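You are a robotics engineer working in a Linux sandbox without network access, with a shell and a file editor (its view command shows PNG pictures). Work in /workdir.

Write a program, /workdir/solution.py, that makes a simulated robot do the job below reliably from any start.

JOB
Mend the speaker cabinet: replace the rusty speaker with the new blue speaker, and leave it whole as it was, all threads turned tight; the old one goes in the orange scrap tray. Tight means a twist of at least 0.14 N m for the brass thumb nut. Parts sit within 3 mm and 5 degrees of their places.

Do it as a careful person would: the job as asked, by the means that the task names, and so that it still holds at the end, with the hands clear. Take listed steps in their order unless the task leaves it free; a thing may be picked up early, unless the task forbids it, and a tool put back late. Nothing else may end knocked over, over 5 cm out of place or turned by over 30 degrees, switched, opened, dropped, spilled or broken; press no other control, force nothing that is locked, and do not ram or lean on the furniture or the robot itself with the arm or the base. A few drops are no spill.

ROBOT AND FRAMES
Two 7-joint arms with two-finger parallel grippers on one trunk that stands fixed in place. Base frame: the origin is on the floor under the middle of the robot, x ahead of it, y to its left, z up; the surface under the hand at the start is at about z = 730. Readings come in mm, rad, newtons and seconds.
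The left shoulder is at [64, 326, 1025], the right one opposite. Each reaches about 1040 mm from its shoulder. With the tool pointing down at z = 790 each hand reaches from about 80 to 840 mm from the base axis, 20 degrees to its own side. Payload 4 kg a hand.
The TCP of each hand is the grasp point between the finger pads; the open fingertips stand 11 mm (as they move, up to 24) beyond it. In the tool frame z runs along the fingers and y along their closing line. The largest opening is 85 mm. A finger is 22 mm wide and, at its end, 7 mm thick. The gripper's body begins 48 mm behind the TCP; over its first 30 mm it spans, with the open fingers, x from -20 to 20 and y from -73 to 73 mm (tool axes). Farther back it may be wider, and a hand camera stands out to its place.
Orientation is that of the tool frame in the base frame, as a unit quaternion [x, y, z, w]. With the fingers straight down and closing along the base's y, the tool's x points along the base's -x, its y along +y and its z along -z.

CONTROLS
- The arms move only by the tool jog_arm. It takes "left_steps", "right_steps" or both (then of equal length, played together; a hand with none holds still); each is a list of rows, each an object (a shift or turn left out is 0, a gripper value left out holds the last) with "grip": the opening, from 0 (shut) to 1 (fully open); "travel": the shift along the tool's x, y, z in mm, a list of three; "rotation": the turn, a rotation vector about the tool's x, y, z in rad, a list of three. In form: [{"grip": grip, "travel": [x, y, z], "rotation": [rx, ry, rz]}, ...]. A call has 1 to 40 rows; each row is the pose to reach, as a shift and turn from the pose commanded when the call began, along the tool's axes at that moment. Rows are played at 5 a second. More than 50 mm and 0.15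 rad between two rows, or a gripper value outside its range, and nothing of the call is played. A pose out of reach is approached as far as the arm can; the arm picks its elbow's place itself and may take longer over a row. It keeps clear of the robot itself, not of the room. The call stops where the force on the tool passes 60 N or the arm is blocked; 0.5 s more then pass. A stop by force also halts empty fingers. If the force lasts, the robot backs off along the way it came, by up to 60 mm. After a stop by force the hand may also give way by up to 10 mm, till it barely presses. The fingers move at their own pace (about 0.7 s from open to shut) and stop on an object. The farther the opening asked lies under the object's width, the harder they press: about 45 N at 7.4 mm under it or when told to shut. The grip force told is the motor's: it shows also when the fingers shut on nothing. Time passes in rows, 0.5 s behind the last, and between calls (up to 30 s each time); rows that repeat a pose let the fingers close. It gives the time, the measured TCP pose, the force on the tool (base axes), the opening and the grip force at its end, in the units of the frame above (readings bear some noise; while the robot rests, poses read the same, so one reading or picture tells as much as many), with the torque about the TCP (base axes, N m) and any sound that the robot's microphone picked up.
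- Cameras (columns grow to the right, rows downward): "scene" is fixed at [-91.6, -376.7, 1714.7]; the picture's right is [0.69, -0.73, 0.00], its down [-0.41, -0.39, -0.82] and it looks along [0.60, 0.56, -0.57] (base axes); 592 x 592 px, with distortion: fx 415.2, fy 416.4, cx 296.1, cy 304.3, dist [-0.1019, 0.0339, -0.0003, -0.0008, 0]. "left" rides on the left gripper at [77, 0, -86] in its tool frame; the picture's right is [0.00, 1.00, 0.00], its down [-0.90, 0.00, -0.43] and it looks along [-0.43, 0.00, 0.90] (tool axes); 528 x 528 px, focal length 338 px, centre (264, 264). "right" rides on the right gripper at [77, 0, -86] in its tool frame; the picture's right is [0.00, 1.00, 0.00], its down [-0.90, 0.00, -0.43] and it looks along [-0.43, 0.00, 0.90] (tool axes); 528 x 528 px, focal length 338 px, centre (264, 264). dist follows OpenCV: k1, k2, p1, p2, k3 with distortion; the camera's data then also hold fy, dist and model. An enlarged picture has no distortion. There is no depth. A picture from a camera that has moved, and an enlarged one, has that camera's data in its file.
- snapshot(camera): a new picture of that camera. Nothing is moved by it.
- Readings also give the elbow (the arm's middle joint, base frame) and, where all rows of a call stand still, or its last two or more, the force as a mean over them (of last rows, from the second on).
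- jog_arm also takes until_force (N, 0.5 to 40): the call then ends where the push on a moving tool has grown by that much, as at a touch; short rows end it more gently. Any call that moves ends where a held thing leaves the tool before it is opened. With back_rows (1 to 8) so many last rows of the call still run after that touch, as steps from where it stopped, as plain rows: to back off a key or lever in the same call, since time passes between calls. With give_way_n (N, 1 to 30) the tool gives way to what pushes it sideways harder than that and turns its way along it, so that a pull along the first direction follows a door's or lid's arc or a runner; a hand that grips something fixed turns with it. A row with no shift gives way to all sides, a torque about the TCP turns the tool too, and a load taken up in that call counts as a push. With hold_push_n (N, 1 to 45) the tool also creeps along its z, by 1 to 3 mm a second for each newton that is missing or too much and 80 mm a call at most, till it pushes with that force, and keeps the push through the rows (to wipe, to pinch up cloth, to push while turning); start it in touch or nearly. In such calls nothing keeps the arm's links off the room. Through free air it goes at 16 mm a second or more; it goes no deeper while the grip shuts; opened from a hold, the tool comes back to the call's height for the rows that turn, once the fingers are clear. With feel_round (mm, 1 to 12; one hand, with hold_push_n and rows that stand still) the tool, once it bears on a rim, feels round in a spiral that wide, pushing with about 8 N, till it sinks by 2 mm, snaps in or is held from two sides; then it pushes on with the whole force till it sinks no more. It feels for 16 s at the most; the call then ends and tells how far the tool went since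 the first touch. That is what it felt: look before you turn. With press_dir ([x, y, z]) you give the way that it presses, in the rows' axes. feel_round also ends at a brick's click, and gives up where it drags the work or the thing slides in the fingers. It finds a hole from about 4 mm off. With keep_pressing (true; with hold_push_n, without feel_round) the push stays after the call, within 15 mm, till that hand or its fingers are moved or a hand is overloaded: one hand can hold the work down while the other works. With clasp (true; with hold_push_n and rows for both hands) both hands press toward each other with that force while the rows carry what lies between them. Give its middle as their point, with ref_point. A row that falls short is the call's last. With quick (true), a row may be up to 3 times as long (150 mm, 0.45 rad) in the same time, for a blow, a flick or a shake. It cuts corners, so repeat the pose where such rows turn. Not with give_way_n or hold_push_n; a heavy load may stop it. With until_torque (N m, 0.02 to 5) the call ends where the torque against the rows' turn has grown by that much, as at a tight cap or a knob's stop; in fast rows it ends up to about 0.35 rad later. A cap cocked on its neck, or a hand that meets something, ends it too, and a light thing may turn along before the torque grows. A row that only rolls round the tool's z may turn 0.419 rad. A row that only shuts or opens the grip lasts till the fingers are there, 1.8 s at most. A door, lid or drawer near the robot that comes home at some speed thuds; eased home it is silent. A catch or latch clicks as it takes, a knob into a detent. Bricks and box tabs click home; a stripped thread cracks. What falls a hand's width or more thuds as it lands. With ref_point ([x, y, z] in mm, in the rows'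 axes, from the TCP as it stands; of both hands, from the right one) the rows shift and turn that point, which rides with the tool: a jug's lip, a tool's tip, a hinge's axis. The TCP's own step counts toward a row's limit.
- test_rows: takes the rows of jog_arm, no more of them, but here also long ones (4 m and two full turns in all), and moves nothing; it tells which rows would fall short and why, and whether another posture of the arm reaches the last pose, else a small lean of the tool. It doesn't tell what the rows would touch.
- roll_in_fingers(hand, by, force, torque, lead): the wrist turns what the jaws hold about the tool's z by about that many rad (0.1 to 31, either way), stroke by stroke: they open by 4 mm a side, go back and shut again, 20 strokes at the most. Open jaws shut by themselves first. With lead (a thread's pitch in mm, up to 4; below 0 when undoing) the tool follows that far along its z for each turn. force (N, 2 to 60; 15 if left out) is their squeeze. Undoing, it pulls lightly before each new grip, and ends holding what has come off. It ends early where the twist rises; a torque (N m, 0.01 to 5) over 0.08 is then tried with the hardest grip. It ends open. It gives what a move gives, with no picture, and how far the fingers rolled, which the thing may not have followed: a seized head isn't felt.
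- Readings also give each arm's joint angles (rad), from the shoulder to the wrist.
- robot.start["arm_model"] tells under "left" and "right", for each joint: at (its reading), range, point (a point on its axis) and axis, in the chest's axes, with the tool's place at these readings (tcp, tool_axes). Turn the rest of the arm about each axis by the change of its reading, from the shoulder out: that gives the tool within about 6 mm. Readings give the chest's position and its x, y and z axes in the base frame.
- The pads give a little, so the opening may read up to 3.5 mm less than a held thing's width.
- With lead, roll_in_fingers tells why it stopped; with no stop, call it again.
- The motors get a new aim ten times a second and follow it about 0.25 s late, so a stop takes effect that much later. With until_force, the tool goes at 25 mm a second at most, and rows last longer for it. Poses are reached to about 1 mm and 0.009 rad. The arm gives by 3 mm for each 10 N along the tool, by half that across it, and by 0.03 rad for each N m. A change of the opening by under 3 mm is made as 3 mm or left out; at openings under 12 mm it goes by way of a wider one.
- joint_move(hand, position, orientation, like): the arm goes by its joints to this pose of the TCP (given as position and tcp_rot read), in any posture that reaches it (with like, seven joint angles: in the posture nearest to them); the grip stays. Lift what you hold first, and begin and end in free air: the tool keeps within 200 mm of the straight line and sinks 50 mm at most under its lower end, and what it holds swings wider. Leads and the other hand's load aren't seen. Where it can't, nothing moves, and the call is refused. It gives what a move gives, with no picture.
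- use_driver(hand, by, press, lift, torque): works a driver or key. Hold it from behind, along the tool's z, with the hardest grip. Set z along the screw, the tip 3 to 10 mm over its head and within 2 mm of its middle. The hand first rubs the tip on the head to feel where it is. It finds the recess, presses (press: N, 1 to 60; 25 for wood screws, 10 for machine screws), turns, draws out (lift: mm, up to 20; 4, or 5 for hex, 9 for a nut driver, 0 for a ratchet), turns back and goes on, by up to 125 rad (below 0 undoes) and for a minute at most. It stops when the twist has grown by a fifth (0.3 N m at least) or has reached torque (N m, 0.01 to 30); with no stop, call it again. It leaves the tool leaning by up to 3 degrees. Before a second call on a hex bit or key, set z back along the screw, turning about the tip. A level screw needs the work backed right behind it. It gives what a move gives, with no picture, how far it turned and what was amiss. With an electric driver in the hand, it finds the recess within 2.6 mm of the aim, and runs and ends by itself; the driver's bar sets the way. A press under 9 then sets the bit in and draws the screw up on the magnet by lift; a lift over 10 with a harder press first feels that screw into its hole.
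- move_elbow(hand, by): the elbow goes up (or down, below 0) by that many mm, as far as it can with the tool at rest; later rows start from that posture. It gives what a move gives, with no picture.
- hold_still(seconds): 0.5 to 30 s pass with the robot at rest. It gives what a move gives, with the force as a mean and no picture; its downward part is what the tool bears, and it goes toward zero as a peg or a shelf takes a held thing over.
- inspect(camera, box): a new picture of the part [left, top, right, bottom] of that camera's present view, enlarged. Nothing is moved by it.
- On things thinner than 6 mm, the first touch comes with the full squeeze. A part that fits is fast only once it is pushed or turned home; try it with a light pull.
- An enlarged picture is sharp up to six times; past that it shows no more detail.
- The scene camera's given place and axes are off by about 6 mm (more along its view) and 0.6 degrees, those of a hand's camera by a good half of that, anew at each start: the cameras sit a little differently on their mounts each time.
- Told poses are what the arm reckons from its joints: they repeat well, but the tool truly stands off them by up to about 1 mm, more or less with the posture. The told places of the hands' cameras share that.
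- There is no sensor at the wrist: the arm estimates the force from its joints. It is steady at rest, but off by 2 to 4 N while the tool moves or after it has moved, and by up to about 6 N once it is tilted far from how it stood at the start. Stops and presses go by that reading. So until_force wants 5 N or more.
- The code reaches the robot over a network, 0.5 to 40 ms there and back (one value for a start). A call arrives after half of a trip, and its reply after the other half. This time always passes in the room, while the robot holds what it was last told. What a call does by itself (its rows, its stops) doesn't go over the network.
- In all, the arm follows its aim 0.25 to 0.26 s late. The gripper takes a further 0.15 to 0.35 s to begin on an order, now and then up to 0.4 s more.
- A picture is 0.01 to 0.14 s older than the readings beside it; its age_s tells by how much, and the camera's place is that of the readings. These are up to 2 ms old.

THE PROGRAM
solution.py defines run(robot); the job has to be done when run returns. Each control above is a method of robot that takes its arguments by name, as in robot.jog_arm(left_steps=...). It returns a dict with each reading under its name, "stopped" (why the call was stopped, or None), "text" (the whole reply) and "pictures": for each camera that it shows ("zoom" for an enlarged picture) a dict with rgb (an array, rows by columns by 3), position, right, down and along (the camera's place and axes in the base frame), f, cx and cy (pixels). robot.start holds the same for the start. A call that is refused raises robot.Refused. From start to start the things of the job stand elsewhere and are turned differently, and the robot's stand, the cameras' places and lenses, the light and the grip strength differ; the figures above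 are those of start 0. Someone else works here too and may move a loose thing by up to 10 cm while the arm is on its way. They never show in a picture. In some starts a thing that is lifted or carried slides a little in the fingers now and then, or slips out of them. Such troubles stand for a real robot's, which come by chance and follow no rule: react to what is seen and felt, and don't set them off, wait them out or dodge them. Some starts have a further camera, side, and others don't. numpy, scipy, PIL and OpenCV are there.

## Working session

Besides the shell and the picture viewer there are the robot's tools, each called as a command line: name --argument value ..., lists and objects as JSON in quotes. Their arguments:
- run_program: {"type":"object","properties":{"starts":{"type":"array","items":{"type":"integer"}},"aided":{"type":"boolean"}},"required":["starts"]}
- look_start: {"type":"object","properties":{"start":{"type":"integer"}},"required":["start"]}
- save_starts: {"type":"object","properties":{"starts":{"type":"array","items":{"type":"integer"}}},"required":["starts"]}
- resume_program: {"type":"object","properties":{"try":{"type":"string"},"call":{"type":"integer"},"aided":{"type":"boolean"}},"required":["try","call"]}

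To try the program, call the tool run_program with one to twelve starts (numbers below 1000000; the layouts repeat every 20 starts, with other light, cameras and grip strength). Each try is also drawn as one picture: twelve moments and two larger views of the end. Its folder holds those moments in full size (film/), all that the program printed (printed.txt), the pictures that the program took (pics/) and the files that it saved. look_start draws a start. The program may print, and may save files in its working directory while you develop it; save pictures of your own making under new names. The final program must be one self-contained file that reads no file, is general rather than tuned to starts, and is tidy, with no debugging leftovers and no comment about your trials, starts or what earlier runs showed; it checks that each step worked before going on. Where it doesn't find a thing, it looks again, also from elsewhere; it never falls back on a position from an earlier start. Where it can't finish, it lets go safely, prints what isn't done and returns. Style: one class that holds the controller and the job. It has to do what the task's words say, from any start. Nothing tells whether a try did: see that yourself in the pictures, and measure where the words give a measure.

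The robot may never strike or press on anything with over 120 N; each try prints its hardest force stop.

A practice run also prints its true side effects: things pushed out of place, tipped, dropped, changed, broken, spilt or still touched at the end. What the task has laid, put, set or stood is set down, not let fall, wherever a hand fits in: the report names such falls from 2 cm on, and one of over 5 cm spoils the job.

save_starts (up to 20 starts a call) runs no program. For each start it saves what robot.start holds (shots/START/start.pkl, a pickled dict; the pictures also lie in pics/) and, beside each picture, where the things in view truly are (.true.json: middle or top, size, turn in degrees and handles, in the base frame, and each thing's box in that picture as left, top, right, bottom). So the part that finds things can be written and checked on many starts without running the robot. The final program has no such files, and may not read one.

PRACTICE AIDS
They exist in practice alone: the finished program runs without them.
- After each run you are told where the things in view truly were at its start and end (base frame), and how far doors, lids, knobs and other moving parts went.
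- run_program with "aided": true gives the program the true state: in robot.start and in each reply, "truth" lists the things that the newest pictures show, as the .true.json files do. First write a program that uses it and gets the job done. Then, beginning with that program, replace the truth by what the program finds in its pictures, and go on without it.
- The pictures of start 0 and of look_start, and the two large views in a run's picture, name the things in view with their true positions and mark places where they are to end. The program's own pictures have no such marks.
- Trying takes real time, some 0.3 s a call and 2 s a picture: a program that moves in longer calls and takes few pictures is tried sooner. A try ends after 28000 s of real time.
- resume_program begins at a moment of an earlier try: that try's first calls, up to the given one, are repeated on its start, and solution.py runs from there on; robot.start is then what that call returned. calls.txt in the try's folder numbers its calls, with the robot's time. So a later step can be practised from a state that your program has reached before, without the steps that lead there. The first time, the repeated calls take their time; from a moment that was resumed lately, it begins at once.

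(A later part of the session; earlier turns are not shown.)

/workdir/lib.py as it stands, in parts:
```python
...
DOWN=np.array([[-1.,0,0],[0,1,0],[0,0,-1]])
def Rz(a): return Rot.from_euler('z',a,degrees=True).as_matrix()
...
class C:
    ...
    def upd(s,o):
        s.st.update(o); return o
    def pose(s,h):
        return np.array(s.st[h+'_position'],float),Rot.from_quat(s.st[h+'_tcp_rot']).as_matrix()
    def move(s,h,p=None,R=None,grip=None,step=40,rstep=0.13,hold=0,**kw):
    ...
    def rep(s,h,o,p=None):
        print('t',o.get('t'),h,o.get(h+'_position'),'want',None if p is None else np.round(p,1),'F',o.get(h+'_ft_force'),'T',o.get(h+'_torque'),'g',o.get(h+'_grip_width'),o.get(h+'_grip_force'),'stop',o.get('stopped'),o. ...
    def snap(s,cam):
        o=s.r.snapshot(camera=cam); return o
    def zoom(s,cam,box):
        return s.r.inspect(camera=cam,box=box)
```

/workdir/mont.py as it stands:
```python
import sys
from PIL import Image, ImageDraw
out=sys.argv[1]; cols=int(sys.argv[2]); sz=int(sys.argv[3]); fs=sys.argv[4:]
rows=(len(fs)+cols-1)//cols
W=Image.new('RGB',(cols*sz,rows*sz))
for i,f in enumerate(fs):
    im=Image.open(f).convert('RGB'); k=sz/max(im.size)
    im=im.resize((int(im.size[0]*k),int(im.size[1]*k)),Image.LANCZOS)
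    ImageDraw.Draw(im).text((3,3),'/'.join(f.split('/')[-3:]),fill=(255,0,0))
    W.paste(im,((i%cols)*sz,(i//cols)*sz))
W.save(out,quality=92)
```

run_program --starts '[4,1]' --aided true

```text
start 4: the program ran to its end; ended at 62 s after 56 calls; force stops 0; side effects: cab back is still touched; picture: runs/004_start4/film.png
truly, at the start (base frame, mm): new blue speaker middle [744.0, -128.0, 766.0], turned -31.0 degrees; brass thumb nut middle [632.0, 189.0, 774.0], turned -90.0 degrees; brass thumb nut middle [632.0, 91.0, 774.0], turned -90.0 degrees; brown back panel middle [681.0, 140.0, 818.0], turned -90.0 degrees; rusty speaker middle [681.0, 140.0, 782.0], turned -90.0 degrees; cab scrap top [568.0, -170.0, 746.0], turned -90.0 degrees; orange scrap tray middle [568.0, -170.0, 756.0], turned -90.0 degrees; cream speaker cabinet middle [670.0, 140.0, 779.0], turned -90.0 degrees; speaker cabinet work board middle [646.0, 140.0, 744.0], turned -90.0 degrees; black power plug middle [840.0, -130.0, 736.0], turned 0.0 degrees
truly, at the end (base frame, mm): new blue speaker middle [744.0, -128.0, 766.0], turned -31.0 degrees; brass thumb nut middle [632.0, 189.0, 774.0], turned -90.0 degrees; brass thumb nut middle [632.0, 91.0, 774.0], turned -90.0 degrees; brown back panel middle [681.0, 140.0, 818.0], turned -90.0 degrees; rusty speaker middle [681.0, 140.0, 782.0], turned -90.0 degrees; cab scrap top [568.0, -170.0, 746.0], turned -90.0 degrees; cream speaker cabinet middle [670.0, 140.0, 779.0], turned -90.0 degrees; speaker cabinet work board middle [646.0, 140.0, 744.0], turned -90.0 degrees; speaker cabinet leaflet middle [972.0, 120.0, 863.0], turned -88.0 degrees; black power plug middle [840.0, -130.0, 736.0], turned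 0.0 degrees; orange scrap tray middle [568.0, -170.0, 756.0], turned -90.0 degrees; purple jack plug middle [840.0, 422.0, 736.0], turned -180.0 degrees; black power plug middle [882.0, -130.0, 736.0], turned 0.0 degrees; purple jack plug middle [882.0, 422.0, 736.0], turned 180.0 degrees; black power lead middle [861.0, -242.0, 733.0]; purple patch lead middle [861.0, 530.0, 733.0]
9, 0.13, -0.02] g 18.0 42.7 stop None 
[] ["left joints allow a turn about the tool's z of"]
t 44.0 left [681.7, 139.8, 842.7] want None F [-2.5, 0.9, 13.1] T [0.11, 0.16, -0.02] g 18.0 42.8 stop None 
t 44.7 left [681.7, 139.8, 842.6] want None F [-3.1, 0.7, 14.5] T [0.21, 0.16, -0.02] g 18.0 43.3 stop None 
[] ["left joints allow a turn about the tool's z of"]
t 46.2 left [681.8, 139.8, 842.6] want None F [-3.0, 0.9, 14.6] T [0.17, 0.15, 0.0] g 18.0 42.9 stop None 
t 47.0 left [681.8, 139.8, 842.6] want None F [-4.1, 1.0, 17.1] T [0.28, 0.17, -0.01] g 18.0 42.5 stop None 
[] ["left joints allow a turn about the tool's z of"]
t 48.5 left [681.8, 139.8, 842.6] want None F [-4.1, 1.1, 17.4] T [0.26, 0.15, -0.04] g 18.0 43.3 stop None 
t 49.2 left [681.2, 139.8, 841.6] want None F [-5.7, 1.7, 18.5] T [0.18, 0.24, -0.01] g 18.0 43.1 stop None 
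['heard: snap'] ["left joints allow a turn about the tool's z of", 'heard']
t 50.7 left [681.3, 139.8, 841.5] want None F [-6.7, 2.2, 19.1] T [0.08, -0.01, -0.15] g 18.0 43.2 stop None 
t 51.4 left [681.3, 139.8, 841.5] want None F [-8.8, 3.4, 22.0] T [0.12, 0.04, -0.12] g 18.0 42.6 stop None 
[] ["left joints allow a turn about the tool's z of"]
t 53.0 left [681.3, 139.8, 841.5] want None F [-8.4, 3.2, 21.2] T [0.08, 0.04, -0.18] g 18.0 42.6 stop None 
t 53.7 left [681.3, 139.8, 841.5] want None F [-9.3, 2.7, 25.6] T [0.25, 0.34, -0.06] g 18.0 42.6 stop None 
[] ["left joints allow a turn about the tool's z of"]
t 55.2 left [681.3, 139.8, 841.4] want None F [-8.6, 2.1, 23.7] T [0.26, 0.21, -0.16] g 18.0 42.8 stop None 
t 55.9 left [681.4, 139.8, 841.4] want None F [-10.3, 2.9, 28.6] T [0.36, 0.45, 0.05] g 18.0 43.2 stop None 
[] ["left joints allow a turn about the tool's z of"]
t 57.4 left [681.4, 139.7, 841.4] want None F [-9.5, 2.4, 26.2] T [0.23, 0.2, -0.17] g 18.0 43.1 stop None 
t 58.2 left [681.4, 139.7, 841.4] want None F [-11.2, 3.0, 29.2] T [0.2, 0.1, -0.13] g 18.0 43.1 stop None 
[] ["left joints allow a turn about the tool's z of"]
t 59.7 left [681.5, 139.7, 841.4] want None F [-10.9, 3.1, 31.2] T [0.47, 0.62, 0.0] g 18.0 42.9 stop None 
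t 60.4 left [681.5, 139.7, 841.4] want None F [-12.0, 3.3, 31.3] T [0.24, 0.13, -0.2] g 18.0 42.2 stop None 
[] ["left joints allow a turn about the tool's z of"]
t 61.9 left [681.5, 139.7, 841.4] want None F [-11.5, 3.1, 33.2] T [0.46, 0.68, -0.05] g 18.0 43.6 stop None 
    [('brown back', [681.0, 140.0, 818.0], -90.0, 0), ('cream spea', [670.0, 140.0, 779.0], -90.0, 0)]

start 1: the program ran to its end; ended at 61 s after 56 calls; force stops 0; side effects: cab back is still touched; picture: runs/004_start1/film.png
truly, at the start (base frame, mm): new blue speaker middle [813.0, -154.0, 766.0], turned -92.0 degrees; brass thumb nut middle [632.0, 189.0, 774.0], turned -90.0 degrees; brass thumb nut middle [632.0, 91.0, 774.0], turned -90.0 degrees; brown back panel middle [681.0, 140.0, 818.0], turned -90.0 degrees; rusty speaker middle [681.0, 140.0, 782.0], turned -90.0 degrees; cab scrap top [568.0, -170.0, 746.0], turned -90.0 degrees; orange scrap tray middle [568.0, -170.0, 756.0], turned -90.0 degrees; cream speaker cabinet middle [670.0, 140.0, 779.0], turned -90.0 degrees; speaker cabinet work board middle [646.0, 140.0, 744.0], turned -90.0 degrees
truly, at the end (base frame, mm): new blue speaker middle [813.0, -154.0, 766.0], turned -92.0 degrees; brass thumb nut middle [632.0, 189.0, 774.0], turned -90.0 degrees; brass thumb nut middle [632.0, 91.0, 774.0], turned -90.0 degrees; brown back panel middle [681.0, 140.0, 818.0], turned -90.0 degrees; rusty speaker middle [681.0, 140.0, 782.0], turned -90.0 degrees; cab scrap top [568.0, -170.0, 746.0], turned -90.0 degrees; cream speaker cabinet middle [670.0, 140.0, 779.0], turned -90.0 degrees; speaker cabinet work board middle [646.0, 140.0, 744.0], turned -90.0 degrees; speaker cabinet leaflet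 middle [929.0, 136.0, 863.0], turned -91.0 degrees; orange scrap tray middle [568.0, -170.0, 756.0], turned -90.0 degrees; purple jack plug middle [840.0, 422.0, 736.0], turned -180.0 degrees; purple jack plug middle [882.0, 422.0, 736.0], turned 180.0 degrees; black power lead middle [861.0, -242.0, 733.0]; purple patch lead middle [861.0, 530.0, 733.0]
-5.3, -1.2, 12.4] T [0.2, -0.21, 0.07] g 18.0 43.7 stop None 
[] ["left joints allow a turn about the tool's z of"]
t 43.0 left [680.9, 139.6, 841.6] want None F [-4.9, -1.2, 14.2] T [0.45, 0.3, 0.18] g 18.0 43.9 stop None 
t 43.7 left [680.9, 139.6, 841.6] want None F [-5.5, -1.0, 16.1] T [0.48, 0.36, 0.16] g 18.0 43.8 stop None 
[] ["left joints allow a turn about the tool's z of"]
t 45.2 left [680.9, 139.6, 841.6] want None F [-6.4, -0.9, 15.3] T [0.27, -0.19, 0.18] g 18.0 43.4 stop None 
t 45.9 left [680.9, 139.6, 841.5] want None F [-7.3, -0.2, 19.9] T [0.4, 0.3, 0.16] g 18.0 43.7 stop None 
[] ["left joints allow a turn about the tool's z of"]
t 47.4 left [681.0, 139.6, 841.5] want None F [-7.2, -0.9, 17.2] T [0.31, -0.16, 0.16] g 18.0 43.9 stop None 
t 48.1 left [681.0, 139.6, 841.5] want None F [-8.1, 0.2, 22.8] T [0.48, 0.46, 0.09] g 18.0 44.0 stop None 
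[] ["left joints allow a turn about the tool's z of"]
t 49.6 left [681.0, 139.6, 841.5] want None F [-7.8, 0.0, 22.4] T [0.47, 0.49, 0.09] g 18.0 44.2 stop None 
t 50.3 left [681.0, 139.6, 841.5] want None F [-8.8, 0.0, 23.3] T [0.37, 0.19, 0.16] g 18.0 43.5 stop None 
[] ["left joints allow a turn about the tool's z of"]
t 51.8 left [681.0, 139.6, 841.5] want None F [-8.6, 0.0, 23.3] T [0.38, 0.21, 0.18] g 18.0 43.7 stop None 
t 52.5 left [681.0, 139.6, 841.5] want None F [-10.6, 1.0, 27.5] T [0.43, 0.24, 0.12] g 18.0 43.8 stop None 
[] ["left joints allow a turn about the tool's z of"]
t 54.0 left [681.1, 139.6, 841.5] want None F [-10.4, 0.6, 26.0] T [0.35, -0.03, 0.17] g 18.0 43.8 stop None 
t 54.8 left [681.1, 139.6, 841.5] want None F [-11.0, 1.3, 30.5] T [0.49, 0.61, 0.11] g 18.0 43.6 stop None 
[] ["left joints allow a turn about the tool's z of"]
t 56.3 left [681.1, 139.6, 841.5] want None F [-11.2, 1.4, 30.8] T [0.48, 0.52, 0.12] g 18.0 43.4 stop None 
t 57.0 left [681.1, 139.6, 841.5] want None F [-12.0, 1.2, 31.2] T [0.41, 0.26, 0.14] g 18.0 44.1 stop None 
[] ["left joints allow a turn about the tool's z of"]
t 58.5 left [681.2, 139.6, 841.5] want None F [-12.2, 1.7, 33.5] T [0.52, 0.64, 0.13] g 18.0 43.6 stop None 
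t 59.2 left [681.2, 139.5, 841.5] want None F [-12.7, 1.5, 34.1] T [0.46, 0.44, 0.14] g 18.0 43.7 stop None 
[] ["left joints allow a turn about the tool's z of"]
t 60.7 left [681.2, 139.5, 841.5] want None F [-12.9, 1.9, 35.8] T [0.51, 0.68, 0.08] g 18.0 43.9 stop None 
    [('brown back', [681.0, 140.0, 818.0], -90.0, 0), ('cream spea', [670.0, 140.0, 779.0], -90.0, 0)]
```

```bash
cd /workdir; for s in 4 1; do grep -v '^\[\]' runs/004_start$s/printed.txt | sed 's/want None //; s/stop None//' | head -48 | cut -c1-150; done
```

```text
t 2.0 right [429.9, -380.3, 1050.3] want [ 430. -380. 1050.] F [0.1, 1.8, -1.2] T [-0.18, 0.3, -0.02] g 85.3 0.0  
t 5.2 left [681.2, 140.3, 900.3] want [681. 140. 900.] F [-0.1, -0.2, -0.6] T [0.15, -0.07, -0.19] g 42.8 0.1  
t 8.2 left [681.2, 140.1, 839.5] want [681. 140. 838.] F [0.4, 0.2, 3.3] T [0.0, -0.08, 0.0] g 42.8 0.1  
t 9.5 left [681.0, 140.0, 841.4] want [681.2 140.1 839.5] F [-1.2, 0.6, 7.2] T [0.07, 0.03, -0.16] g 18.0 42.2  
t 10.2 left [680.9, 140.0, 841.4] F [-0.2, 0.1, 3.3] T [-0.09, -0.47, -0.16] g 18.0 42.3  
t 11.7 left [680.9, 140.0, 841.4] F [0.4, 0.2, 4.4] T [0.04, 0.03, -0.24] g 18.0 42.9  
t 12.5 left [680.9, 140.0, 841.4] F [1.9, -0.4, 0.4] T [0.05, 0.01, -0.25] g 18.0 42.8  
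t 14.0 left [680.9, 140.0, 841.4] F [0.7, -0.3, -3.3] T [-0.1, -0.51, -0.2] g 18.0 42.6  
    [('brown back', [681.0, 140.0, 818.0], -90.0, 0), ('cream spea', [670.0, 140.0, 779.0], -90.0, 0)]
t 14.7 left [681.0, 139.9, 841.4] F [0.5, -0.2, -4.7] T [-0.11, -0.56, -0.2] g 18.0 42.8  
t 16.3 left [680.9, 139.9, 841.4] F [0.3, -0.4, -6.3] T [-0.1, -0.49, -0.24] g 18.0 43.0  
t 17.0 left [680.9, 140.0, 841.4] F [1.3, -0.5, -8.2] T [0.08, -0.07, -0.15] g 18.0 42.7  
t 18.5 left [680.9, 140.0, 841.5] F [0.7, -0.5, -10.8] T [-0.14, -0.49, -0.28] g 18.0 42.4  
    [('brown back', [681.0, 140.0, 818.0], -90.0, 0), ('cream spea', [670.0, 140.0, 779.0], -90.0, 0)]
t 19.3 left [682.3, 139.8, 849.5] F [0.5, -1.0, -1.9] T [0.14, -0.06, -0.12] g 18.0 42.2  
t 20.8 left [681.4, 140.0, 847.7] F [0.2, -0.9, -2.2] T [0.17, -0.15, -0.18] g 18.0 43.1  
t 21.5 left [680.9, 140.2, 849.7] F [0.0, -1.0, -3.3] T [0.13, -0.14, -0.1] g 18.0 43.1  
t 23.0 left [681.1, 140.1, 849.8] F [0.2, -1.1, -3.4] T [0.16, -0.18, -0.1] g 18.0 42.5  
    [('brown back', [681.0, 140.0, 826.0], -90.0, 0), ('cream spea', [670.0, 140.0, 779.0], -90.0, 0)]
t 23.8 left [681.0, 140.2, 851.7] F [0.0, -0.7, -3.8] T [0.08, -0.15, -0.11] g 18.0 43.0  
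t 25.3 left [681.0, 140.3, 851.6] F [0.0, -0.7, -3.8] T [0.08, -0.15, -0.11] g 18.0 43.3  
    [('brown back', [681.0, 140.0, 828.0], -90.0, 0), ('cream spea', [670.0, 140.0, 779.0], -90.0, 0)]
t 26.1 left [681.5, 139.1, 848.3] want [681. 140. 848.] F [-0.1, -0.2, -1.6] T [0.31, -0.16, -0.12] g 18.0 43.4  
t 26.8 left [681.2, 139.5, 846.6] F [-0.2, -0.4, -0.4] T [0.15, -0.42, 0.08] g 18.0 42.7  
t 28.3 left [681.2, 139.5, 846.7] F [0.1, -0.1, -0.5] T [0.14, -0.4, 0.09] g 18.0 42.9  
t 29.0 left [681.3, 139.1, 846.1] F [-0.3, -0.8, 0.7] T [0.31, -0.32, 0.05] g 18.0 42.6  
t 30.5 left [681.4, 139.1, 845.8] F [-0.6, -1.0, 1.2] T [0.34, -0.34, 0.07] g 18.0 42.7  
t 31.2 left [681.5, 140.2, 842.8] F [0.1, -0.5, 1.8] T [0.29, -0.13, 0.18] g 18.0 43.3  
t 32.8 left [681.1, 139.7, 842.9] F [0.1, -0.6, -0.2] T [0.07, -0.11, -0.01] g 18.0 42.7  
t 33.5 left [681.3, 139.7, 842.8] F [-0.6, -0.6, 2.6] T [0.17, -0.08, -0.04] g 18.0 42.4  
t 35.0 left [681.4, 139.7, 842.8] F [-0.5, -0.5, 2.8] T [0.17, -0.07, -0.04] g 18.0 43.4  
t 35.7 left [681.6, 139.7, 842.8] F [-1.8, 0.3, 5.6] T [0.06, 0.01, -0.02] g 18.0 43.0  
t 37.3 left [681.6, 139.8, 842.8] F [-1.6, 0.3, 5.5] T [0.07, -0.01, -0.02] g 18.0 42.5  
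t 38.0 left [681.6, 139.8, 842.8] F [-0.3, -0.1, 7.5] T [0.15, 0.09, -0.02] g 18.0 42.4  
t 39.5 left [681.6, 139.8, 842.7] F [-0.9, -0.2, 7.8] T [0.2, 0.05, -0.05] g 18.0 42.7  
t 40.2 left [681.7, 139.8, 842.7] F [-1.6, 0.6, 10.7] T [0.15, 0.14, -0.03] g 18.0 43.1  
t 41.7 left [681.6, 139.8, 842.7] F [-1.8, 0.6, 10.5] T [0.14, 0.08, -0.02] g 18.0 42.3  
t 42.5 left [681.7, 139.8, 842.7] F [-2.1, 0.7, 11.7] T [0.09, 0.13, -0.02] g 18.0 42.7  
t 44.0 left [681.7, 139.8, 842.7] F [-2.5, 0.9, 13.1] T [0.11, 0.16, -0.02] g 18.0 42.8  
t 44.7 left [681.7, 139.8, 842.6] F [-3.1, 0.7, 14.5] T [0.21, 0.16, -0.02] g 18.0 43.3  
t 46.2 left [681.8, 139.8, 842.6] F [-3.0, 0.9, 14.6] T [0.17, 0.15, 0.0] g 18.0 42.9  
t 47.0 left [681.8, 139.8, 842.6] F [-4.1, 1.0, 17.1] T [0.28, 0.17, -0.01] g 18.0 42.5  
t 48.5 left [681.8, 139.8, 842.6] F [-4.1, 1.1, 17.4] T [0.26, 0.15, -0.04] g 18.0 43.3  
t 49.2 left [681.2, 139.8, 841.6] F [-5.7, 1.7, 18.5] T [0.18, 0.24, -0.01] g 18.0 43.1  
['heard: snap'] ["left joints allow a turn about the tool's z of", 'heard']
t 50.7 left [681.3, 139.8, 841.5] F [-6.7, 2.2, 19.1] T [0.08, -0.01, -0.15] g 18.0 43.2  
t 51.4 left [681.3, 139.8, 841.5] F [-8.8, 3.4, 22.0] T [0.12, 0.04, -0.12] g 18.0 42.6  
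t 53.0 left [681.3, 139.8, 841.5] F [-8.4, 3.2, 21.2] T [0.08, 0.04, -0.18] g 18.0 42.6  
t 1.6 right [429.9, -380.6, 1050.1] want [ 430. -380. 1050.] F [0.5, 1.2, 1.1] T [-0.12, 0.23, 0.07] g 85.2 0.2  
t 4.7 left [681.2, 139.6, 900.5] want [681. 140. 900.] F [-1.9, 1.1, -0.1] T [-0.07, -0.34, 0.07] g 42.4 0.0  
t 7.7 left [680.6, 139.9, 839.6] want [681. 140. 838.] F [-1.6, -0.8, 4.0] T [0.09, -0.13, 0.01] g 42.4 1.3  
t 9.0 left [680.9, 139.8, 841.8] want [680.6 139.9 839.6] F [-2.8, -1.5, 6.6] T [0.19, -0.26, 0.02] g 18.0 43.9  
t 9.7 left [680.9, 139.8, 841.8] F [-3.2, -1.5, 3.9] T [0.06, -0.52, -0.02] g 18.0 44.2  
t 11.2 left [681.0, 139.8, 841.8] F [-3.0, -1.6, 3.9] T [0.11, -0.51, 0.02] g 18.0 43.6  
t 11.9 left [681.0, 139.8, 841.8] F [-2.5, -1.8, 1.9] T [0.15, -0.59, 0.02] g 18.0 43.9  
t 13.4 left [681.0, 139.8, 841.8] F [-1.3, -1.9, 1.7] T [0.28, 0.04, -0.02] g 18.0 43.2  
    [('brown back', [681.0, 140.0, 818.0], -90.0, 0), ('cream spea', [670.0, 140.0, 779.0], -90.0, 0)]
t 14.1 left [681.0, 139.8, 841.8] F [-0.8, -2.3, -4.0] T [0.09, -0.56, -0.04] g 18.0 43.3  
t 15.7 left [681.0, 139.8, 841.9] F [-0.7, -2.3, -5.7] T [0.17, -0.19, -0.05] g 18.0 43.4  
t 16.4 left [681.0, 139.8, 841.9] F [-1.0, -2.1, -9.5] T [-0.03, -0.54, -0.08] g 18.0 43.8  
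t 17.9 left [680.9, 139.8, 845.2] F [-2.2, -0.5, -0.6] T [0.15, -0.26, 0.1] g 18.0 43.7  
['heard: pop']
    [('brown back', [681.0, 140.0, 822.0], -90.0, 0), ('cream spea', [670.0, 140.0, 779.0], -90.0, 0)]
t 18.6 left [680.6, 139.7, 846.9] F [-2.1, -0.5, -2.2] T [0.14, -0.29, 0.09] g 18.0 44.0  
t 20.1 left [680.6, 139.7, 846.8] F [-2.1, -0.6, -2.2] T [0.15, -0.28, 0.09] g 18.0 43.4  
t 20.8 left [680.7, 139.7, 849.8] F [-0.5, -0.7, -2.1] T [0.1, -0.1, 0.05] g 18.0 43.5  
t 22.3 left [680.6, 139.8, 849.3] F [-0.6, -0.7, -2.1] T [0.12, -0.11, 0.05] g 18.0 44.7  
    [('brown back', [681.0, 140.0, 826.0], -90.0, 0), ('cream spea', [670.0, 140.0, 779.0], -90.0, 0)]
t 23.0 left [680.7, 139.8, 851.2] F [-1.1, -0.4, -1.9] T [0.06, -0.19, 0.07] g 18.0 43.9  
t 24.6 left [680.6, 139.8, 850.9] F [-1.2, -0.4, -1.9] T [0.09, -0.19, 0.09] g 18.0 44.1  
    [('brown back', [681.0, 140.0, 827.0], -90.0, 0), ('cream spea', [670.0, 140.0, 779.0], -90.0, 0)]
t 25.3 left [682.0, 139.8, 848.1] want [681. 140. 848.] F [-0.3, 0.5, -1.4] T [-0.1, -0.04, 0.01] g 18.0 43.8  
t 26.0 left [681.3, 139.8, 846.4] F [-0.8, -0.9, -1.1] T [0.13, -0.11, 0.06] g 18.0 44.1  
t 27.5 left [681.4, 139.8, 846.6] F [-0.8, -0.8, -1.0] T [0.13, -0.12, 0.04] g 18.0 43.9  
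t 28.2 left [680.7, 140.2, 844.5] F [-0.8, -1.3, -0.8] T [0.08, -0.18, 0.15] g 18.0 43.5  
t 29.7 left [680.8, 140.3, 843.8] F [-0.9, -1.2, -1.3] T [0.15, -0.12, 0.11] g 18.0 43.4  
t 30.4 left [680.9, 140.1, 842.9] F [-0.5, -0.9, 0.1] T [0.15, -0.03, 0.1] g 18.0 44.0  
t 31.9 left [680.9, 140.1, 842.9] F [-0.3, -1.0, 0.4] T [0.17, -0.02, 0.1] g 18.0 43.4  
t 32.6 left [681.0, 140.0, 842.8] F [-0.9, -0.7, 3.6] T [0.19, 0.03, 0.1] g 18.0 43.6  
t 34.1 left [681.2, 139.9, 842.8] F [-0.4, -0.8, 3.4] T [0.18, 0.05, 0.1] g 18.0 44.0  
t 34.8 left [681.4, 139.5, 842.7] F [-1.5, -0.4, 6.1] T [0.2, 0.07, 0.08] g 18.0 43.6  
t 36.3 left [681.5, 139.4, 842.7] F [-1.5, -0.7, 6.2] T [0.23, 0.08, 0.09] g 18.0 43.6  
t 37.0 left [681.6, 139.5, 842.6] F [-2.7, -0.9, 8.8] T [0.23, 0.13, 0.09] g 18.0 43.6  
t 38.6 left [681.6, 139.5, 842.6] F [-2.7, -0.9, 8.8] T [0.23, 0.11, 0.09] g 18.0 44.1  
t 39.3 left [680.9, 139.6, 841.7] F [-6.5, -0.8, 11.2] T [0.14, -0.25, 0.07] g 18.0 43.5  
['heard: snap'] ["left joints allow a turn about the tool's z of", 'heard']
t 40.8 left [680.9, 139.6, 841.6] F [-5.0, -1.4, 11.3] T [0.44, 0.25, 0.19] g 18.0 43.6  
t 41.5 left [680.9, 139.6, 841.6] F [-5.3, -1.2, 12.4] T [0.2, -0.21, 0.07] g 18.0 43.7  
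t 43.0 left [680.9, 139.6, 841.6] F [-4.9, -1.2, 14.2] T [0.45, 0.3, 0.18] g 18.0 43.9  
t 43.7 left [680.9, 139.6, 841.6] F [-5.5, -1.0, 16.1] T [0.48, 0.36, 0.16] g 18.0 43.8  
t 45.2 left [680.9, 139.6, 841.6] F [-6.4, -0.9, 15.3] T [0.27, -0.19, 0.18] g 18.0 43.4  
t 45.9 left [680.9, 139.6, 841.5] F [-7.3, -0.2, 19.9] T [0.4, 0.3, 0.16] g 18.0 43.7  
t 47.4 left [681.0, 139.6, 841.5] F [-7.2, -0.9, 17.2] T [0.31, -0.16, 0.16] g 18.0 43.9  
t 48.1 left [681.0, 139.6, 841.5] F [-8.1, 0.2, 22.8] T [0.48, 0.46, 0.09] g 18.0 44.0  
t 49.6 left [681.0, 139.6, 841.5] F [-7.8, 0.0, 22.4] T [0.47, 0.49, 0.09] g 18.0 44.2  
t 50.3 left [681.0, 139.6, 841.5] F [-8.8, 0.0, 23.3] T [0.37, 0.19, 0.16] g 18.0 43.5  
```

```bash
cd /workdir; cat >> lib.py <<'E'
def rel(c,h,dz,n=1,**kw):
    rows=[{'travel':[0,0,dz*(i+1)/n]} for i in range(n)]
    o=c.upd(c.r.jog_arm(**{h+'_steps':rows},**kw)); c.rep(h,o); return o
def tr(c,names=('cream','brown'),cam='scene'):
    o=c.snap(cam)
    print('   ',[(t['name'][:10],t['centre'],t['yaw'],t['tilt']) for t in o['truth'] if t['name'].startswith(names)])
def extra(o):
    print('   >>',[l for l in o['text'].split('\n') if not l.startswith(('left_','right_','chest','head','t:'))])
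E
cat > body.py <<'E'
def run(robot):
    c=C(robot); cy=140
    R=Rz(90)@DOWN
    c.move('left',[631,cy+49,850],R,grip=0.4)
    c.snap('left')
    c.move('left',[631,cy+49,793],R,step=10,until_force=8)
    c.snap('left')
    for i in range(5):
        o=c.upd(robot.roll_in_fingers(hand='left',by=-6.28,force=30,lead=-1.0)); c.rep('left',o); extra(o); print(o['left_joint angles'],o['left_tcp_rot'])
        tr(c,('brass','cream'),'left')
        if o['left_grip_width']<22: break
    c.zoom('scene',[220,230,330,340])
E
cat lib.py body.py > solution.py
```

```text
(no output)
```

resume_program --try "003_start4" --call 20 --aided true

```text
start 4: the program ran to its end; ended at 216 s after 15 calls; force stops 0; side effects: none; picture: runs/005_start4/film.png
truly, at the start (base frame, mm): new blue speaker middle [744.0, -128.0, 766.0], turned -31.0 degrees; brass thumb nut middle [632.0, 189.0, 774.0], turned -90.0 degrees; brass thumb nut middle [632.0, 91.0, 774.0], turned -90.0 degrees; brown back panel middle [681.0, 140.0, 818.0], turned -90.0 degrees; rusty speaker middle [681.0, 140.0, 782.0], turned -90.0 degrees; cab scrap top [568.0, -170.0, 746.0], turned -90.0 degrees; orange scrap tray middle [568.0, -170.0, 756.0], turned -90.0 degrees; cream speaker cabinet middle [670.0, 140.0, 779.0], turned -90.0 degrees; speaker cabinet work board middle [646.0, 140.0, 744.0], turned -90.0 degrees; black power plug middle [840.0, -130.0, 736.0], turned 0.0 degrees
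truly, at the end (base frame, mm): new blue speaker middle [744.0, -128.0, 766.0], turned -31.0 degrees; brass thumb nut middle [631.0, 189.0, 778.0], turned -86.0 degrees; brass thumb nut middle [729.0, 189.0, 774.0], turned -90.0 degrees; brass thumb nut middle [631.0, 91.0, 774.0], turned -90.0 degrees; brass thumb nut middle [729.0, 91.0, 774.0], turned -90.0 degrees; brown back panel middle [700.0, 425.0, 757.0], turned -90.0 degrees; rusty speaker middle [680.0, 140.0, 782.0], turned -90.0 degrees; cab scrap top [568.0, -170.0, 746.0], turned -90.0 degrees; cream speaker cabinet middle [670.0, 140.0, 779.0], turned -90.0 degrees; speaker cabinet work board middle [646.0, 140.0, 744.0], turned -90.0 degrees; purple jack plug middle [840.0, 422.0, 736.0], turned -180.0 degrees; speaker cabinet leaflet middle [972.0, 120.0, 863.0], turned -88.0 degrees; purple jack plug middle [882.0, 422.0, 736.0], turned 180.0 degrees; orange scrap tray middle [568.0, -170.0, 756.0], turned -90.0 degrees; black power plug middle [840.0, -130.0, 736.0], turned 0.0 degrees; black power plug middle [882.0, -130.0, 736.0], turned 0.0 degrees
t 25.9 left [630.3, 189.0, 849.9] want [631. 189. 850.] F [0.4, -0.3, 0.1] T [0.34, -0.19, -0.21] g 33.8 0.0 stop None 
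t 28.8 left [631.3, 189.3, 792.7] want [631. 189. 793.] F [0.3, 0.3, 2.1] T [0.1, 0.0, 0.05] g 33.8 0.1 stop None 
t 64.7 left [631.6, 189.4, 793.6] want None F [-0.3, -0.1, -0.4] T [0.03, -0.17, -0.15] g 29.2 0.1 stop None 
   >> ['fingers rolled: -6.283', 'strokes: 4']
[0.482, 0.944, 0.494, 1.288, -0.475, 1.026, -1.471] [0.712, 0.702, -0.004, 0.002]
    [('brass thum', [631.0, 189.0, 775.0], -90.0, 0), ('brass thum', [729.0, 189.0, 774.0], -90.0, 0), ('brass thum', [631.0, 91.0, 774.0], -90.0, 0), ('cream spea', [669.0, 140.0, 779.0], -90.0, 0)]
t 102.6 left [631.5, 189.2, 794.7] want None F [0.1, -1.1, 0.8] T [0.2, -0.26, -0.05] g 29.2 0.0 stop None 
   >> ['fingers rolled: -6.283', 'strokes: 4']
[0.452, 0.929, 0.431, 1.295, -0.422, 1.004, -1.504] [0.712, 0.702, -0.004, 0.005]
    [('brass thum', [631.0, 189.0, 776.0], -90.0, 0), ('brass thum', [729.0, 189.0, 774.0], -90.0, 0), ('brass thum', [631.0, 91.0, 774.0], -90.0, 0), ('cream spea', [669.0, 140.0, 779.0], -90.0, 0)]
t 140.2 left [631.3, 188.5, 795.0] want None F [0.3, 0.6, 0.7] T [-0.04, -0.04, 0.06] g 29.2 0.1 stop None 
   >> ['fingers rolled: -6.283', 'strokes: 4']
[0.436, 0.92, 0.398, 1.302, -0.396, 0.988, -1.513] [0.714, 0.7, -0.003, 0.008]
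    [('brass thum', [631.0, 189.0, 776.0], -90.0, 0), ('brass thum', [729.0, 189.0, 774.0], -90.0, 0), ('brass thum', [631.0, 91.0, 774.0], -90.0, 0), ('cream spea', [670.0, 140.0, 779.0], -90.0, 0)]
t 178.4 left [631.2, 189.7, 795.5] want None F [0.2, -0.1, -0.1] T [0.35, -0.07, -0.07] g 29.2 0.0 stop None 
   >> ['fingers rolled: -6.283', 'strokes: 4']
[0.424, 0.909, 0.379, 1.316, -0.386, 0.967, -1.508] [0.717, 0.697, -0.003, 0.013]
    [('brass thum', [631.0, 189.0, 777.0], -89.0, 0), ('brass thum', [729.0, 189.0, 774.0], -90.0, 0), ('brass thum', [631.0, 91.0, 774.0], -90.0, 0), ('cream spea', [670.0, 140.0, 779.0], -90.0, 0)]
t 216.1 left [631.2, 189.5, 796.6] want None F [0.3, -1.1, -0.4] T [0.24, -0.08, 0.03] g 28.8 0.0 stop None 
   >> ['fingers rolled: -6.283', 'strokes: 4']
[0.421, 0.904, 0.368, 1.323, -0.379, 0.958, -1.504] [0.719, 0.695, -0.001, 0.016]
    [('brass thum', [631.0, 189.0, 778.0], -86.0, 0), ('brass thum', [729.0, 189.0, 774.0], -90.0, 0), ('brass thum', [631.0, 91.0, 774.0], -90.0, 0), ('cream spea', [670.0, 140.0, 779.0], -90.0, 0)]
```

```bash
cd /workdir; tail -5 runs/005_start4/calls.txt; cat > body.py <<'E'
def run(robot):
    c=C(robot); cy=140
    R=Rz(90)@DOWN
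    for i in range(10):
        o=c.upd(robot.roll_in_fingers(hand='left',by=-6.28,force=30,lead=-0.8)); c.rep('left',o); extra(o); print(o['left_joint angles'],o['left_tcp_rot'])
        tr(c,('brass','cream'),'left')
        if o['left_grip_width']<22: break
    p,R1=c.pose('left')
    c.move('left',p+[0,0,30],step=5)
    c.snap('left')
    c.zoom('left',[200,200,330,380])
    c.move('left',[631,cy+49,860],R)
    c.snap('left')
    c.move('left',[620,cy+49,860],DOWN)
    c.snap('left')
    c.zoom('left',[200,200,330,380])
    c.zoom('scene',[220,230,330,340])
E
cat lib.py body.py > solution.py
```

```text
31 178.4 s roll_in_fingers
32 178.4 s snapshot
33 216.1 s roll_in_fingers
34 216.2 s snapshot
35 216.2 s inspect
```

resume_program --try "005_start4" --call 35 --aided true

```text
start 4: the program ran to its end; ended at 262 s after 11 calls; force stops 0; side effects: cab nut0 is still touched; picture: runs/006_start4/film.png
truly, at the start (base frame, mm): new blue speaker middle [744.0, -128.0, 766.0], turned -31.0 degrees; brass thumb nut middle [632.0, 189.0, 774.0], turned -90.0 degrees; brass thumb nut middle [632.0, 91.0, 774.0], turned -90.0 degrees; brown back panel middle [681.0, 140.0, 818.0], turned -90.0 degrees; rusty speaker middle [681.0, 140.0, 782.0], turned -90.0 degrees; cab scrap top [568.0, -170.0, 746.0], turned -90.0 degrees; orange scrap tray middle [568.0, -170.0, 756.0], turned -90.0 degrees; cream speaker cabinet middle [670.0, 140.0, 779.0], turned -90.0 degrees; speaker cabinet work board middle [646.0, 140.0, 744.0], turned -90.0 degrees; black power plug middle [840.0, -130.0, 736.0], turned 0.0 degrees
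truly, at the end (base frame, mm): new blue speaker middle [744.0, -128.0, 766.0], turned -31.0 degrees; brass thumb nut middle [619.0, 189.0, 842.0], turned 19.0 degrees; brass thumb nut middle [729.0, 189.0, 774.0], turned -90.0 degrees; brass thumb nut middle [631.0, 91.0, 774.0], turned -90.0 degrees; brass thumb nut middle [729.0, 91.0, 774.0], turned -90.0 degrees; brown back panel middle [700.0, 425.0, 757.0], turned -90.0 degrees; rusty speaker middle [680.0, 140.0, 782.0], turned -90.0 degrees; cab scrap top [568.0, -170.0, 746.0], turned -90.0 degrees; cream speaker cabinet middle [670.0, 140.0, 779.0], turned -90.0 degrees; speaker cabinet work board middle [646.0, 140.0, 744.0], turned -90.0 degrees; purple jack plug middle [840.0, 422.0, 736.0], turned -180.0 degrees; speaker cabinet leaflet middle [972.0, 120.0, 863.0], turned -88.0 degrees; orange scrap tray middle [568.0, -170.0, 756.0], turned -90.0 degrees; purple jack plug middle [882.0, 422.0, 736.0], turned 180.0 degrees; black power plug middle [840.0, -130.0, 736.0], turned 0.0 degrees; black power plug middle [882.0, -130.0, 736.0], turned 0.0 degrees
t 251.6 left [631.1, 188.9, 802.2] want None F [0.7, -0.1, -2.0] T [-0.1, -0.21, -0.17] g 18.4 42.7 stop it has come off its thread and is still held 
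   >> ['fingers rolled: -6.283', 'strokes: 4', 'stopped: it has come off its thread and is still held']
[0.421, 0.89, 0.365, 1.332, -0.374, 0.953, -1.501] [0.721, 0.692, 0.001, 0.02]
    [('brass thum', [631.0, 189.0, 784.0], -73.0, 1), ('brass thum', [729.0, 189.0, 774.0], -90.0, 0), ('brass thum', [631.0, 91.0, 774.0], -90.0, 0), ('brass thum', [729.0, 91.0, 774.0], -90.0, 0), ('cream spea', [670.0, 140.0, 779.0], -90.0, 0)]
t 253.5 left [630.5, 189.4, 832.6] want [631.1 188.9 832.2] F [1.0, -0.7, -1.9] T [0.14, -0.11, -0.11] g 18.4 42.9 stop None 
t 258.9 left [631.9, 189.2, 859.2] want [631. 189. 860.] F [0.9, -0.8, -0.8] T [0.13, 0.0, -0.03] g 18.4 42.3 stop None 
t 262.1 left [619.6, 188.8, 860.7] want [620. 189. 860.] F [1.6, -0.8, -0.5] T [0.23, 0.14, 0.09] g 18.4 42.6 stop None
```

```bash
cd /workdir/runs/006_start4/pics; python3 /workdir/mont.py /tmp/a.jpg 4 480 $(ls *.png | tail -8)
```

```text
(no output)
```

View /tmp/a.jpg

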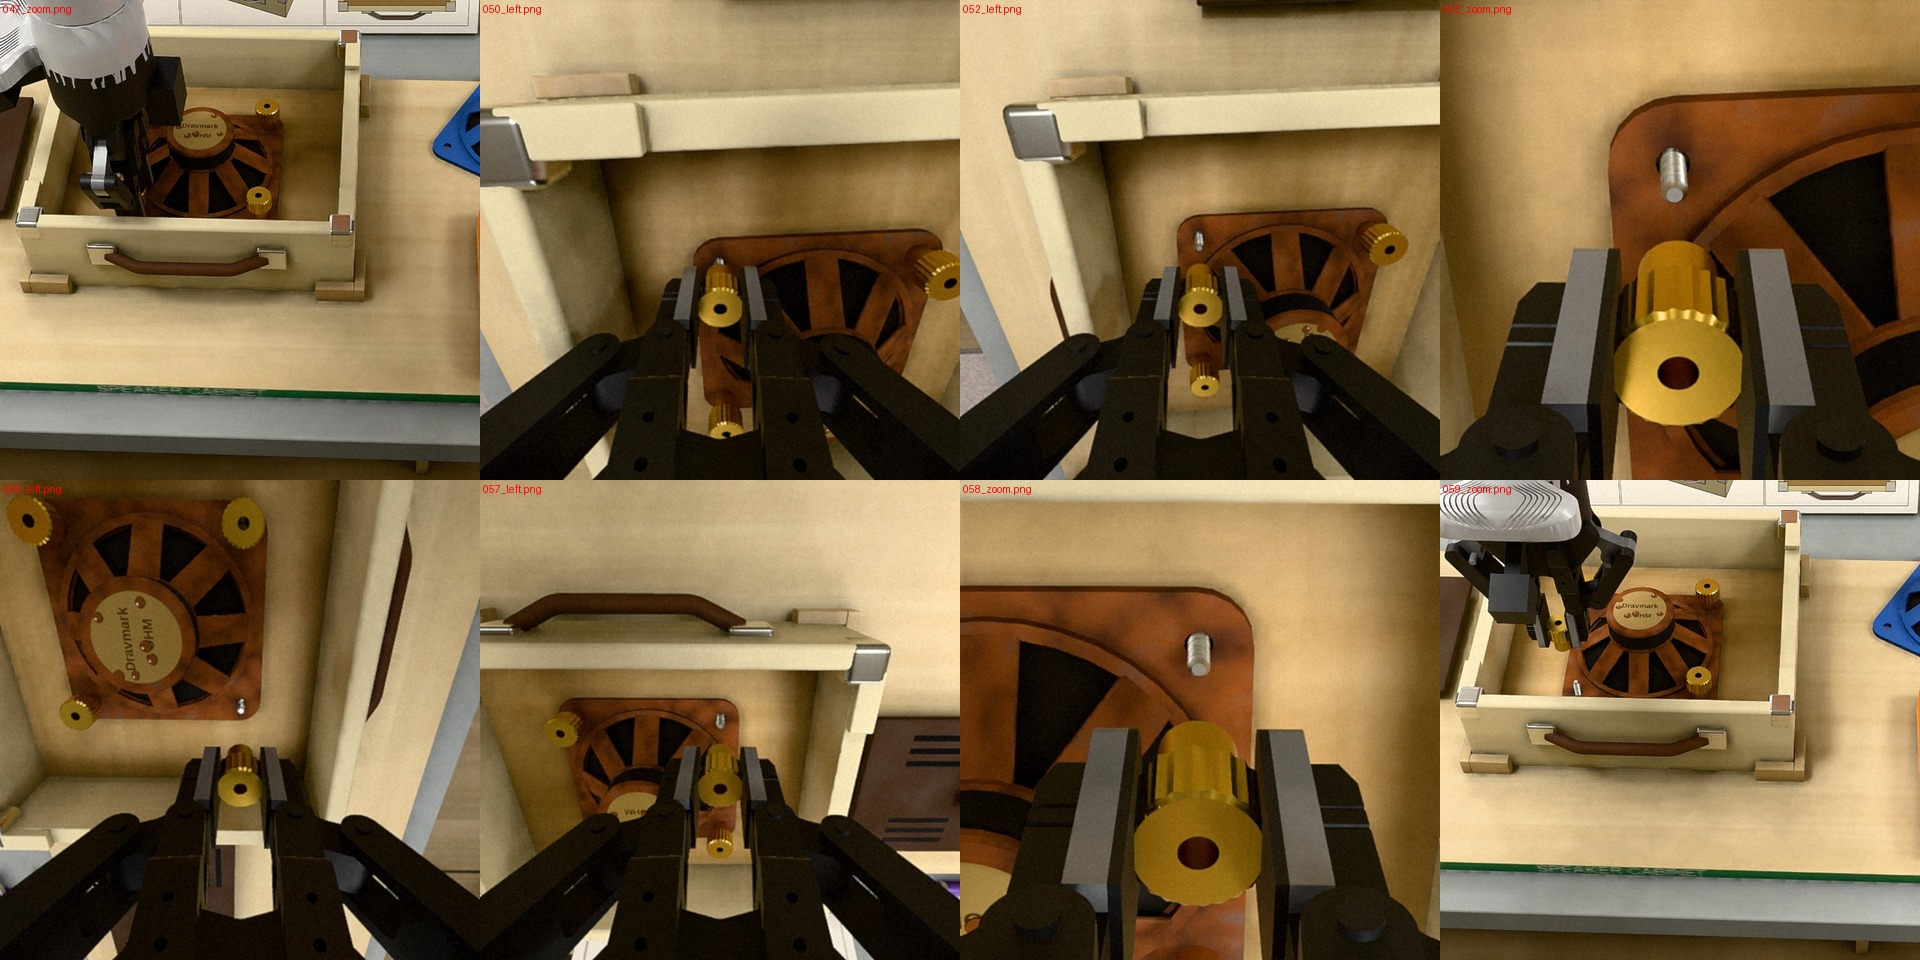

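```bash
cd /workdir; cat > lib.py <<'E'
import numpy as np, json
from scipy.spatial.transform import Rotation as Rot
from PIL import Image
DOWN=np.array([[-1.,0,0],[0,1,0],[0,0,-1]])
def Rz(a): return Rot.from_euler('z',a,degrees=True).as_matrix()
def Ry(a): return Rot.from_euler('y',a,degrees=True).as_matrix()
def Rx(a): return Rot.from_euler('x',a,degrees=True).as_matrix()
def ori(az,tilt=0):
    "camera side toward azimuth az; the fingers lean toward it by tilt"
    return Rz(az)@Ry(-tilt)@np.diag([1.,-1,-1])
class C:
    def __init__(s,robot,h='left'):
        s.r=robot; s.st=dict(robot.start); s.h=h
        if h+'_position' not in s.st: s.upd(robot.hold_still(seconds=0.5))
        s.aim={k:s.pose(k) for k in ('left','right')}
    def upd(s,o):
        s.st.update(o); return o
    def pose(s,h=None):
        h=h or s.h
        return np.array(s.st[h+'_position'],float),Rot.from_quat(s.st[h+'_tcp_rot']).as_matrix()
    def sync(s): s.aim[s.h]=s.pose()
    def play(s,poses,grip=None,h=None,tag='',**kw):
        h=h or s.h
        p0,R0=s.aim[h]; rows=[]
        for p,R in poses:
            row={'travel':(R0.T@(p-p0)).tolist(),'rotation':Rot.from_matrix(R0.T@R).as_rotvec().tolist()}
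            if grip is not None: row['grip']=grip
            rows.append(row)
        o=s.upd(s.r.jog_arm(**{h+'_steps':rows},**kw))
        s.aim[h]=poses[-1] if not o['stopped'] else s.pose(h)
        s.rep(o,tag,h); return o
    def move(s,p=None,R=None,grip=None,step=40,rstep=0.14,hold=0,h=None,**kw):
        h=h or s.h
        p0,R0=s.aim[h]
        p=p0 if p is None else np.array(p,float); R=R0 if R is None else R
        w=Rot.from_matrix(R0.T@R).as_rotvec()
        n=int(max(1,np.ceil(np.linalg.norm(p-p0)/step),np.ceil(np.linalg.norm(w)/rstep)))
        poses=[(p0+(p-p0)*f,R0@Rot.from_rotvec(w*f).as_matrix()) for f in np.minimum(1,np.arange(1,n+1+hold)/n)]
        for i in range(0,len(poses),40):
            o=s.play(poses[i:i+40],grip,h,'move',**kw)
            if o['stopped']: break
        return o
    def roll(s,by,dz=0,per=0.41,grip=None,**kw):
        n=int(np.ceil(abs(by)/per)); rows=[{'travel':[0,0,dz*(i+1)/n],'rotation':[0,0,by*(i+1)/n]} for i in range(n)]
        if grip is not None:
            for r in rows: r['grip']=grip
        o=s.upd(s.r.jog_arm(**{s.h+'_steps':rows},**kw))
        p0,R0=s.aim[s.h]; s.aim[s.h]=(p0+R0[:,2]*dz,R0@Rz(np.degrees(by)))
        if o['stopped']:
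            R=s.pose()[1]; a=Rot.from_matrix(R0.T@R).as_euler('zyx',degrees=True)[0]
            s.aim[s.h]=(p0,R0@Rz(a))
        s.rep(o,'roll'); return o
    def grip(s,g,**kw): return s.play([s.aim[s.h]],g,tag='grip',**kw)
    def rep(s,o,tag='',h=None):
        h=h or s.h
        p,R=s.pose(h); pa,Ra=s.aim[h]
        print('%6.1f %-5s'%(o['t'],tag),p,'err',np.round(p-pa,1),np.round(np.degrees(Rot.from_matrix(R@Ra.T).as_rotvec()),1),'F',o.get(h+'_ft_force'),'Tz',o.get(h+'_torque')[2],'g',o.get(h+'_grip_width'),o.get(h+'_grip_force'),'q4,7',o[h+'_joint angles'][3],o[h+'_joint angles'][6],
          [l[:150] for l in o['text'].split('\n') if not l.startswith(('left_','right_','chest','head','t:','left joints','right joints'))] or '')
    def still(s,t=0.5):
        o=s.upd(s.r.hold_still(seconds=t)); s.rep(o,'still'); return o
    def snap(s,cam=None): return s.r.snapshot(camera=cam or s.h)
    def zoom(s,cam,box): return s.r.inspect(camera=cam,box=box)
    def tr(s,names=('cream','brown'),cam=None):
        o=s.snap(cam)
        T=[t for t in o['truth'] if t['name'].startswith(names)]
        print('   ',[(t['name'][:10],t['centre'],t['yaw'],t['tilt']) for t in T]); return T
E
cat > body.py <<'E'
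def run(robot):
    c=C(robot); cy=140
    R=ori(-90)
    c.move([631,cy+49,850],R,grip=0.36)
    c.move([631,cy+49,793],R,step=10,until_force=8)
    q7=c.st['left_joint angles'][6]
    c.roll(2.8-q7)
    for i in range(7):
        c.grip(0.16)
        c.roll(-5.6,dz=-0.71)
        if i>=4:
            p,R1=c.aim['left']; c.move(p+[0,0,5],step=2.5); up=c.pose()[0][2]-p[2]
            if up>3: break
            c.move(p)
        c.grip(0.36)
        if i in (0,3,4,5): c.tr(('brass',))
        c.roll(5.6)
    p,R1=c.aim['left']
    c.move(p+[0,0,20],step=5)
    c.tr(('brass',))
    c.roll(-1.5-c.st['left_joint angles'][6])
    c.move(p+[0,0,-8],step=2,until_force=5)
    c.still()
    c.tr(('brass',))
E
cat lib.py body.py > solution.py
```

```text
(no output)
```

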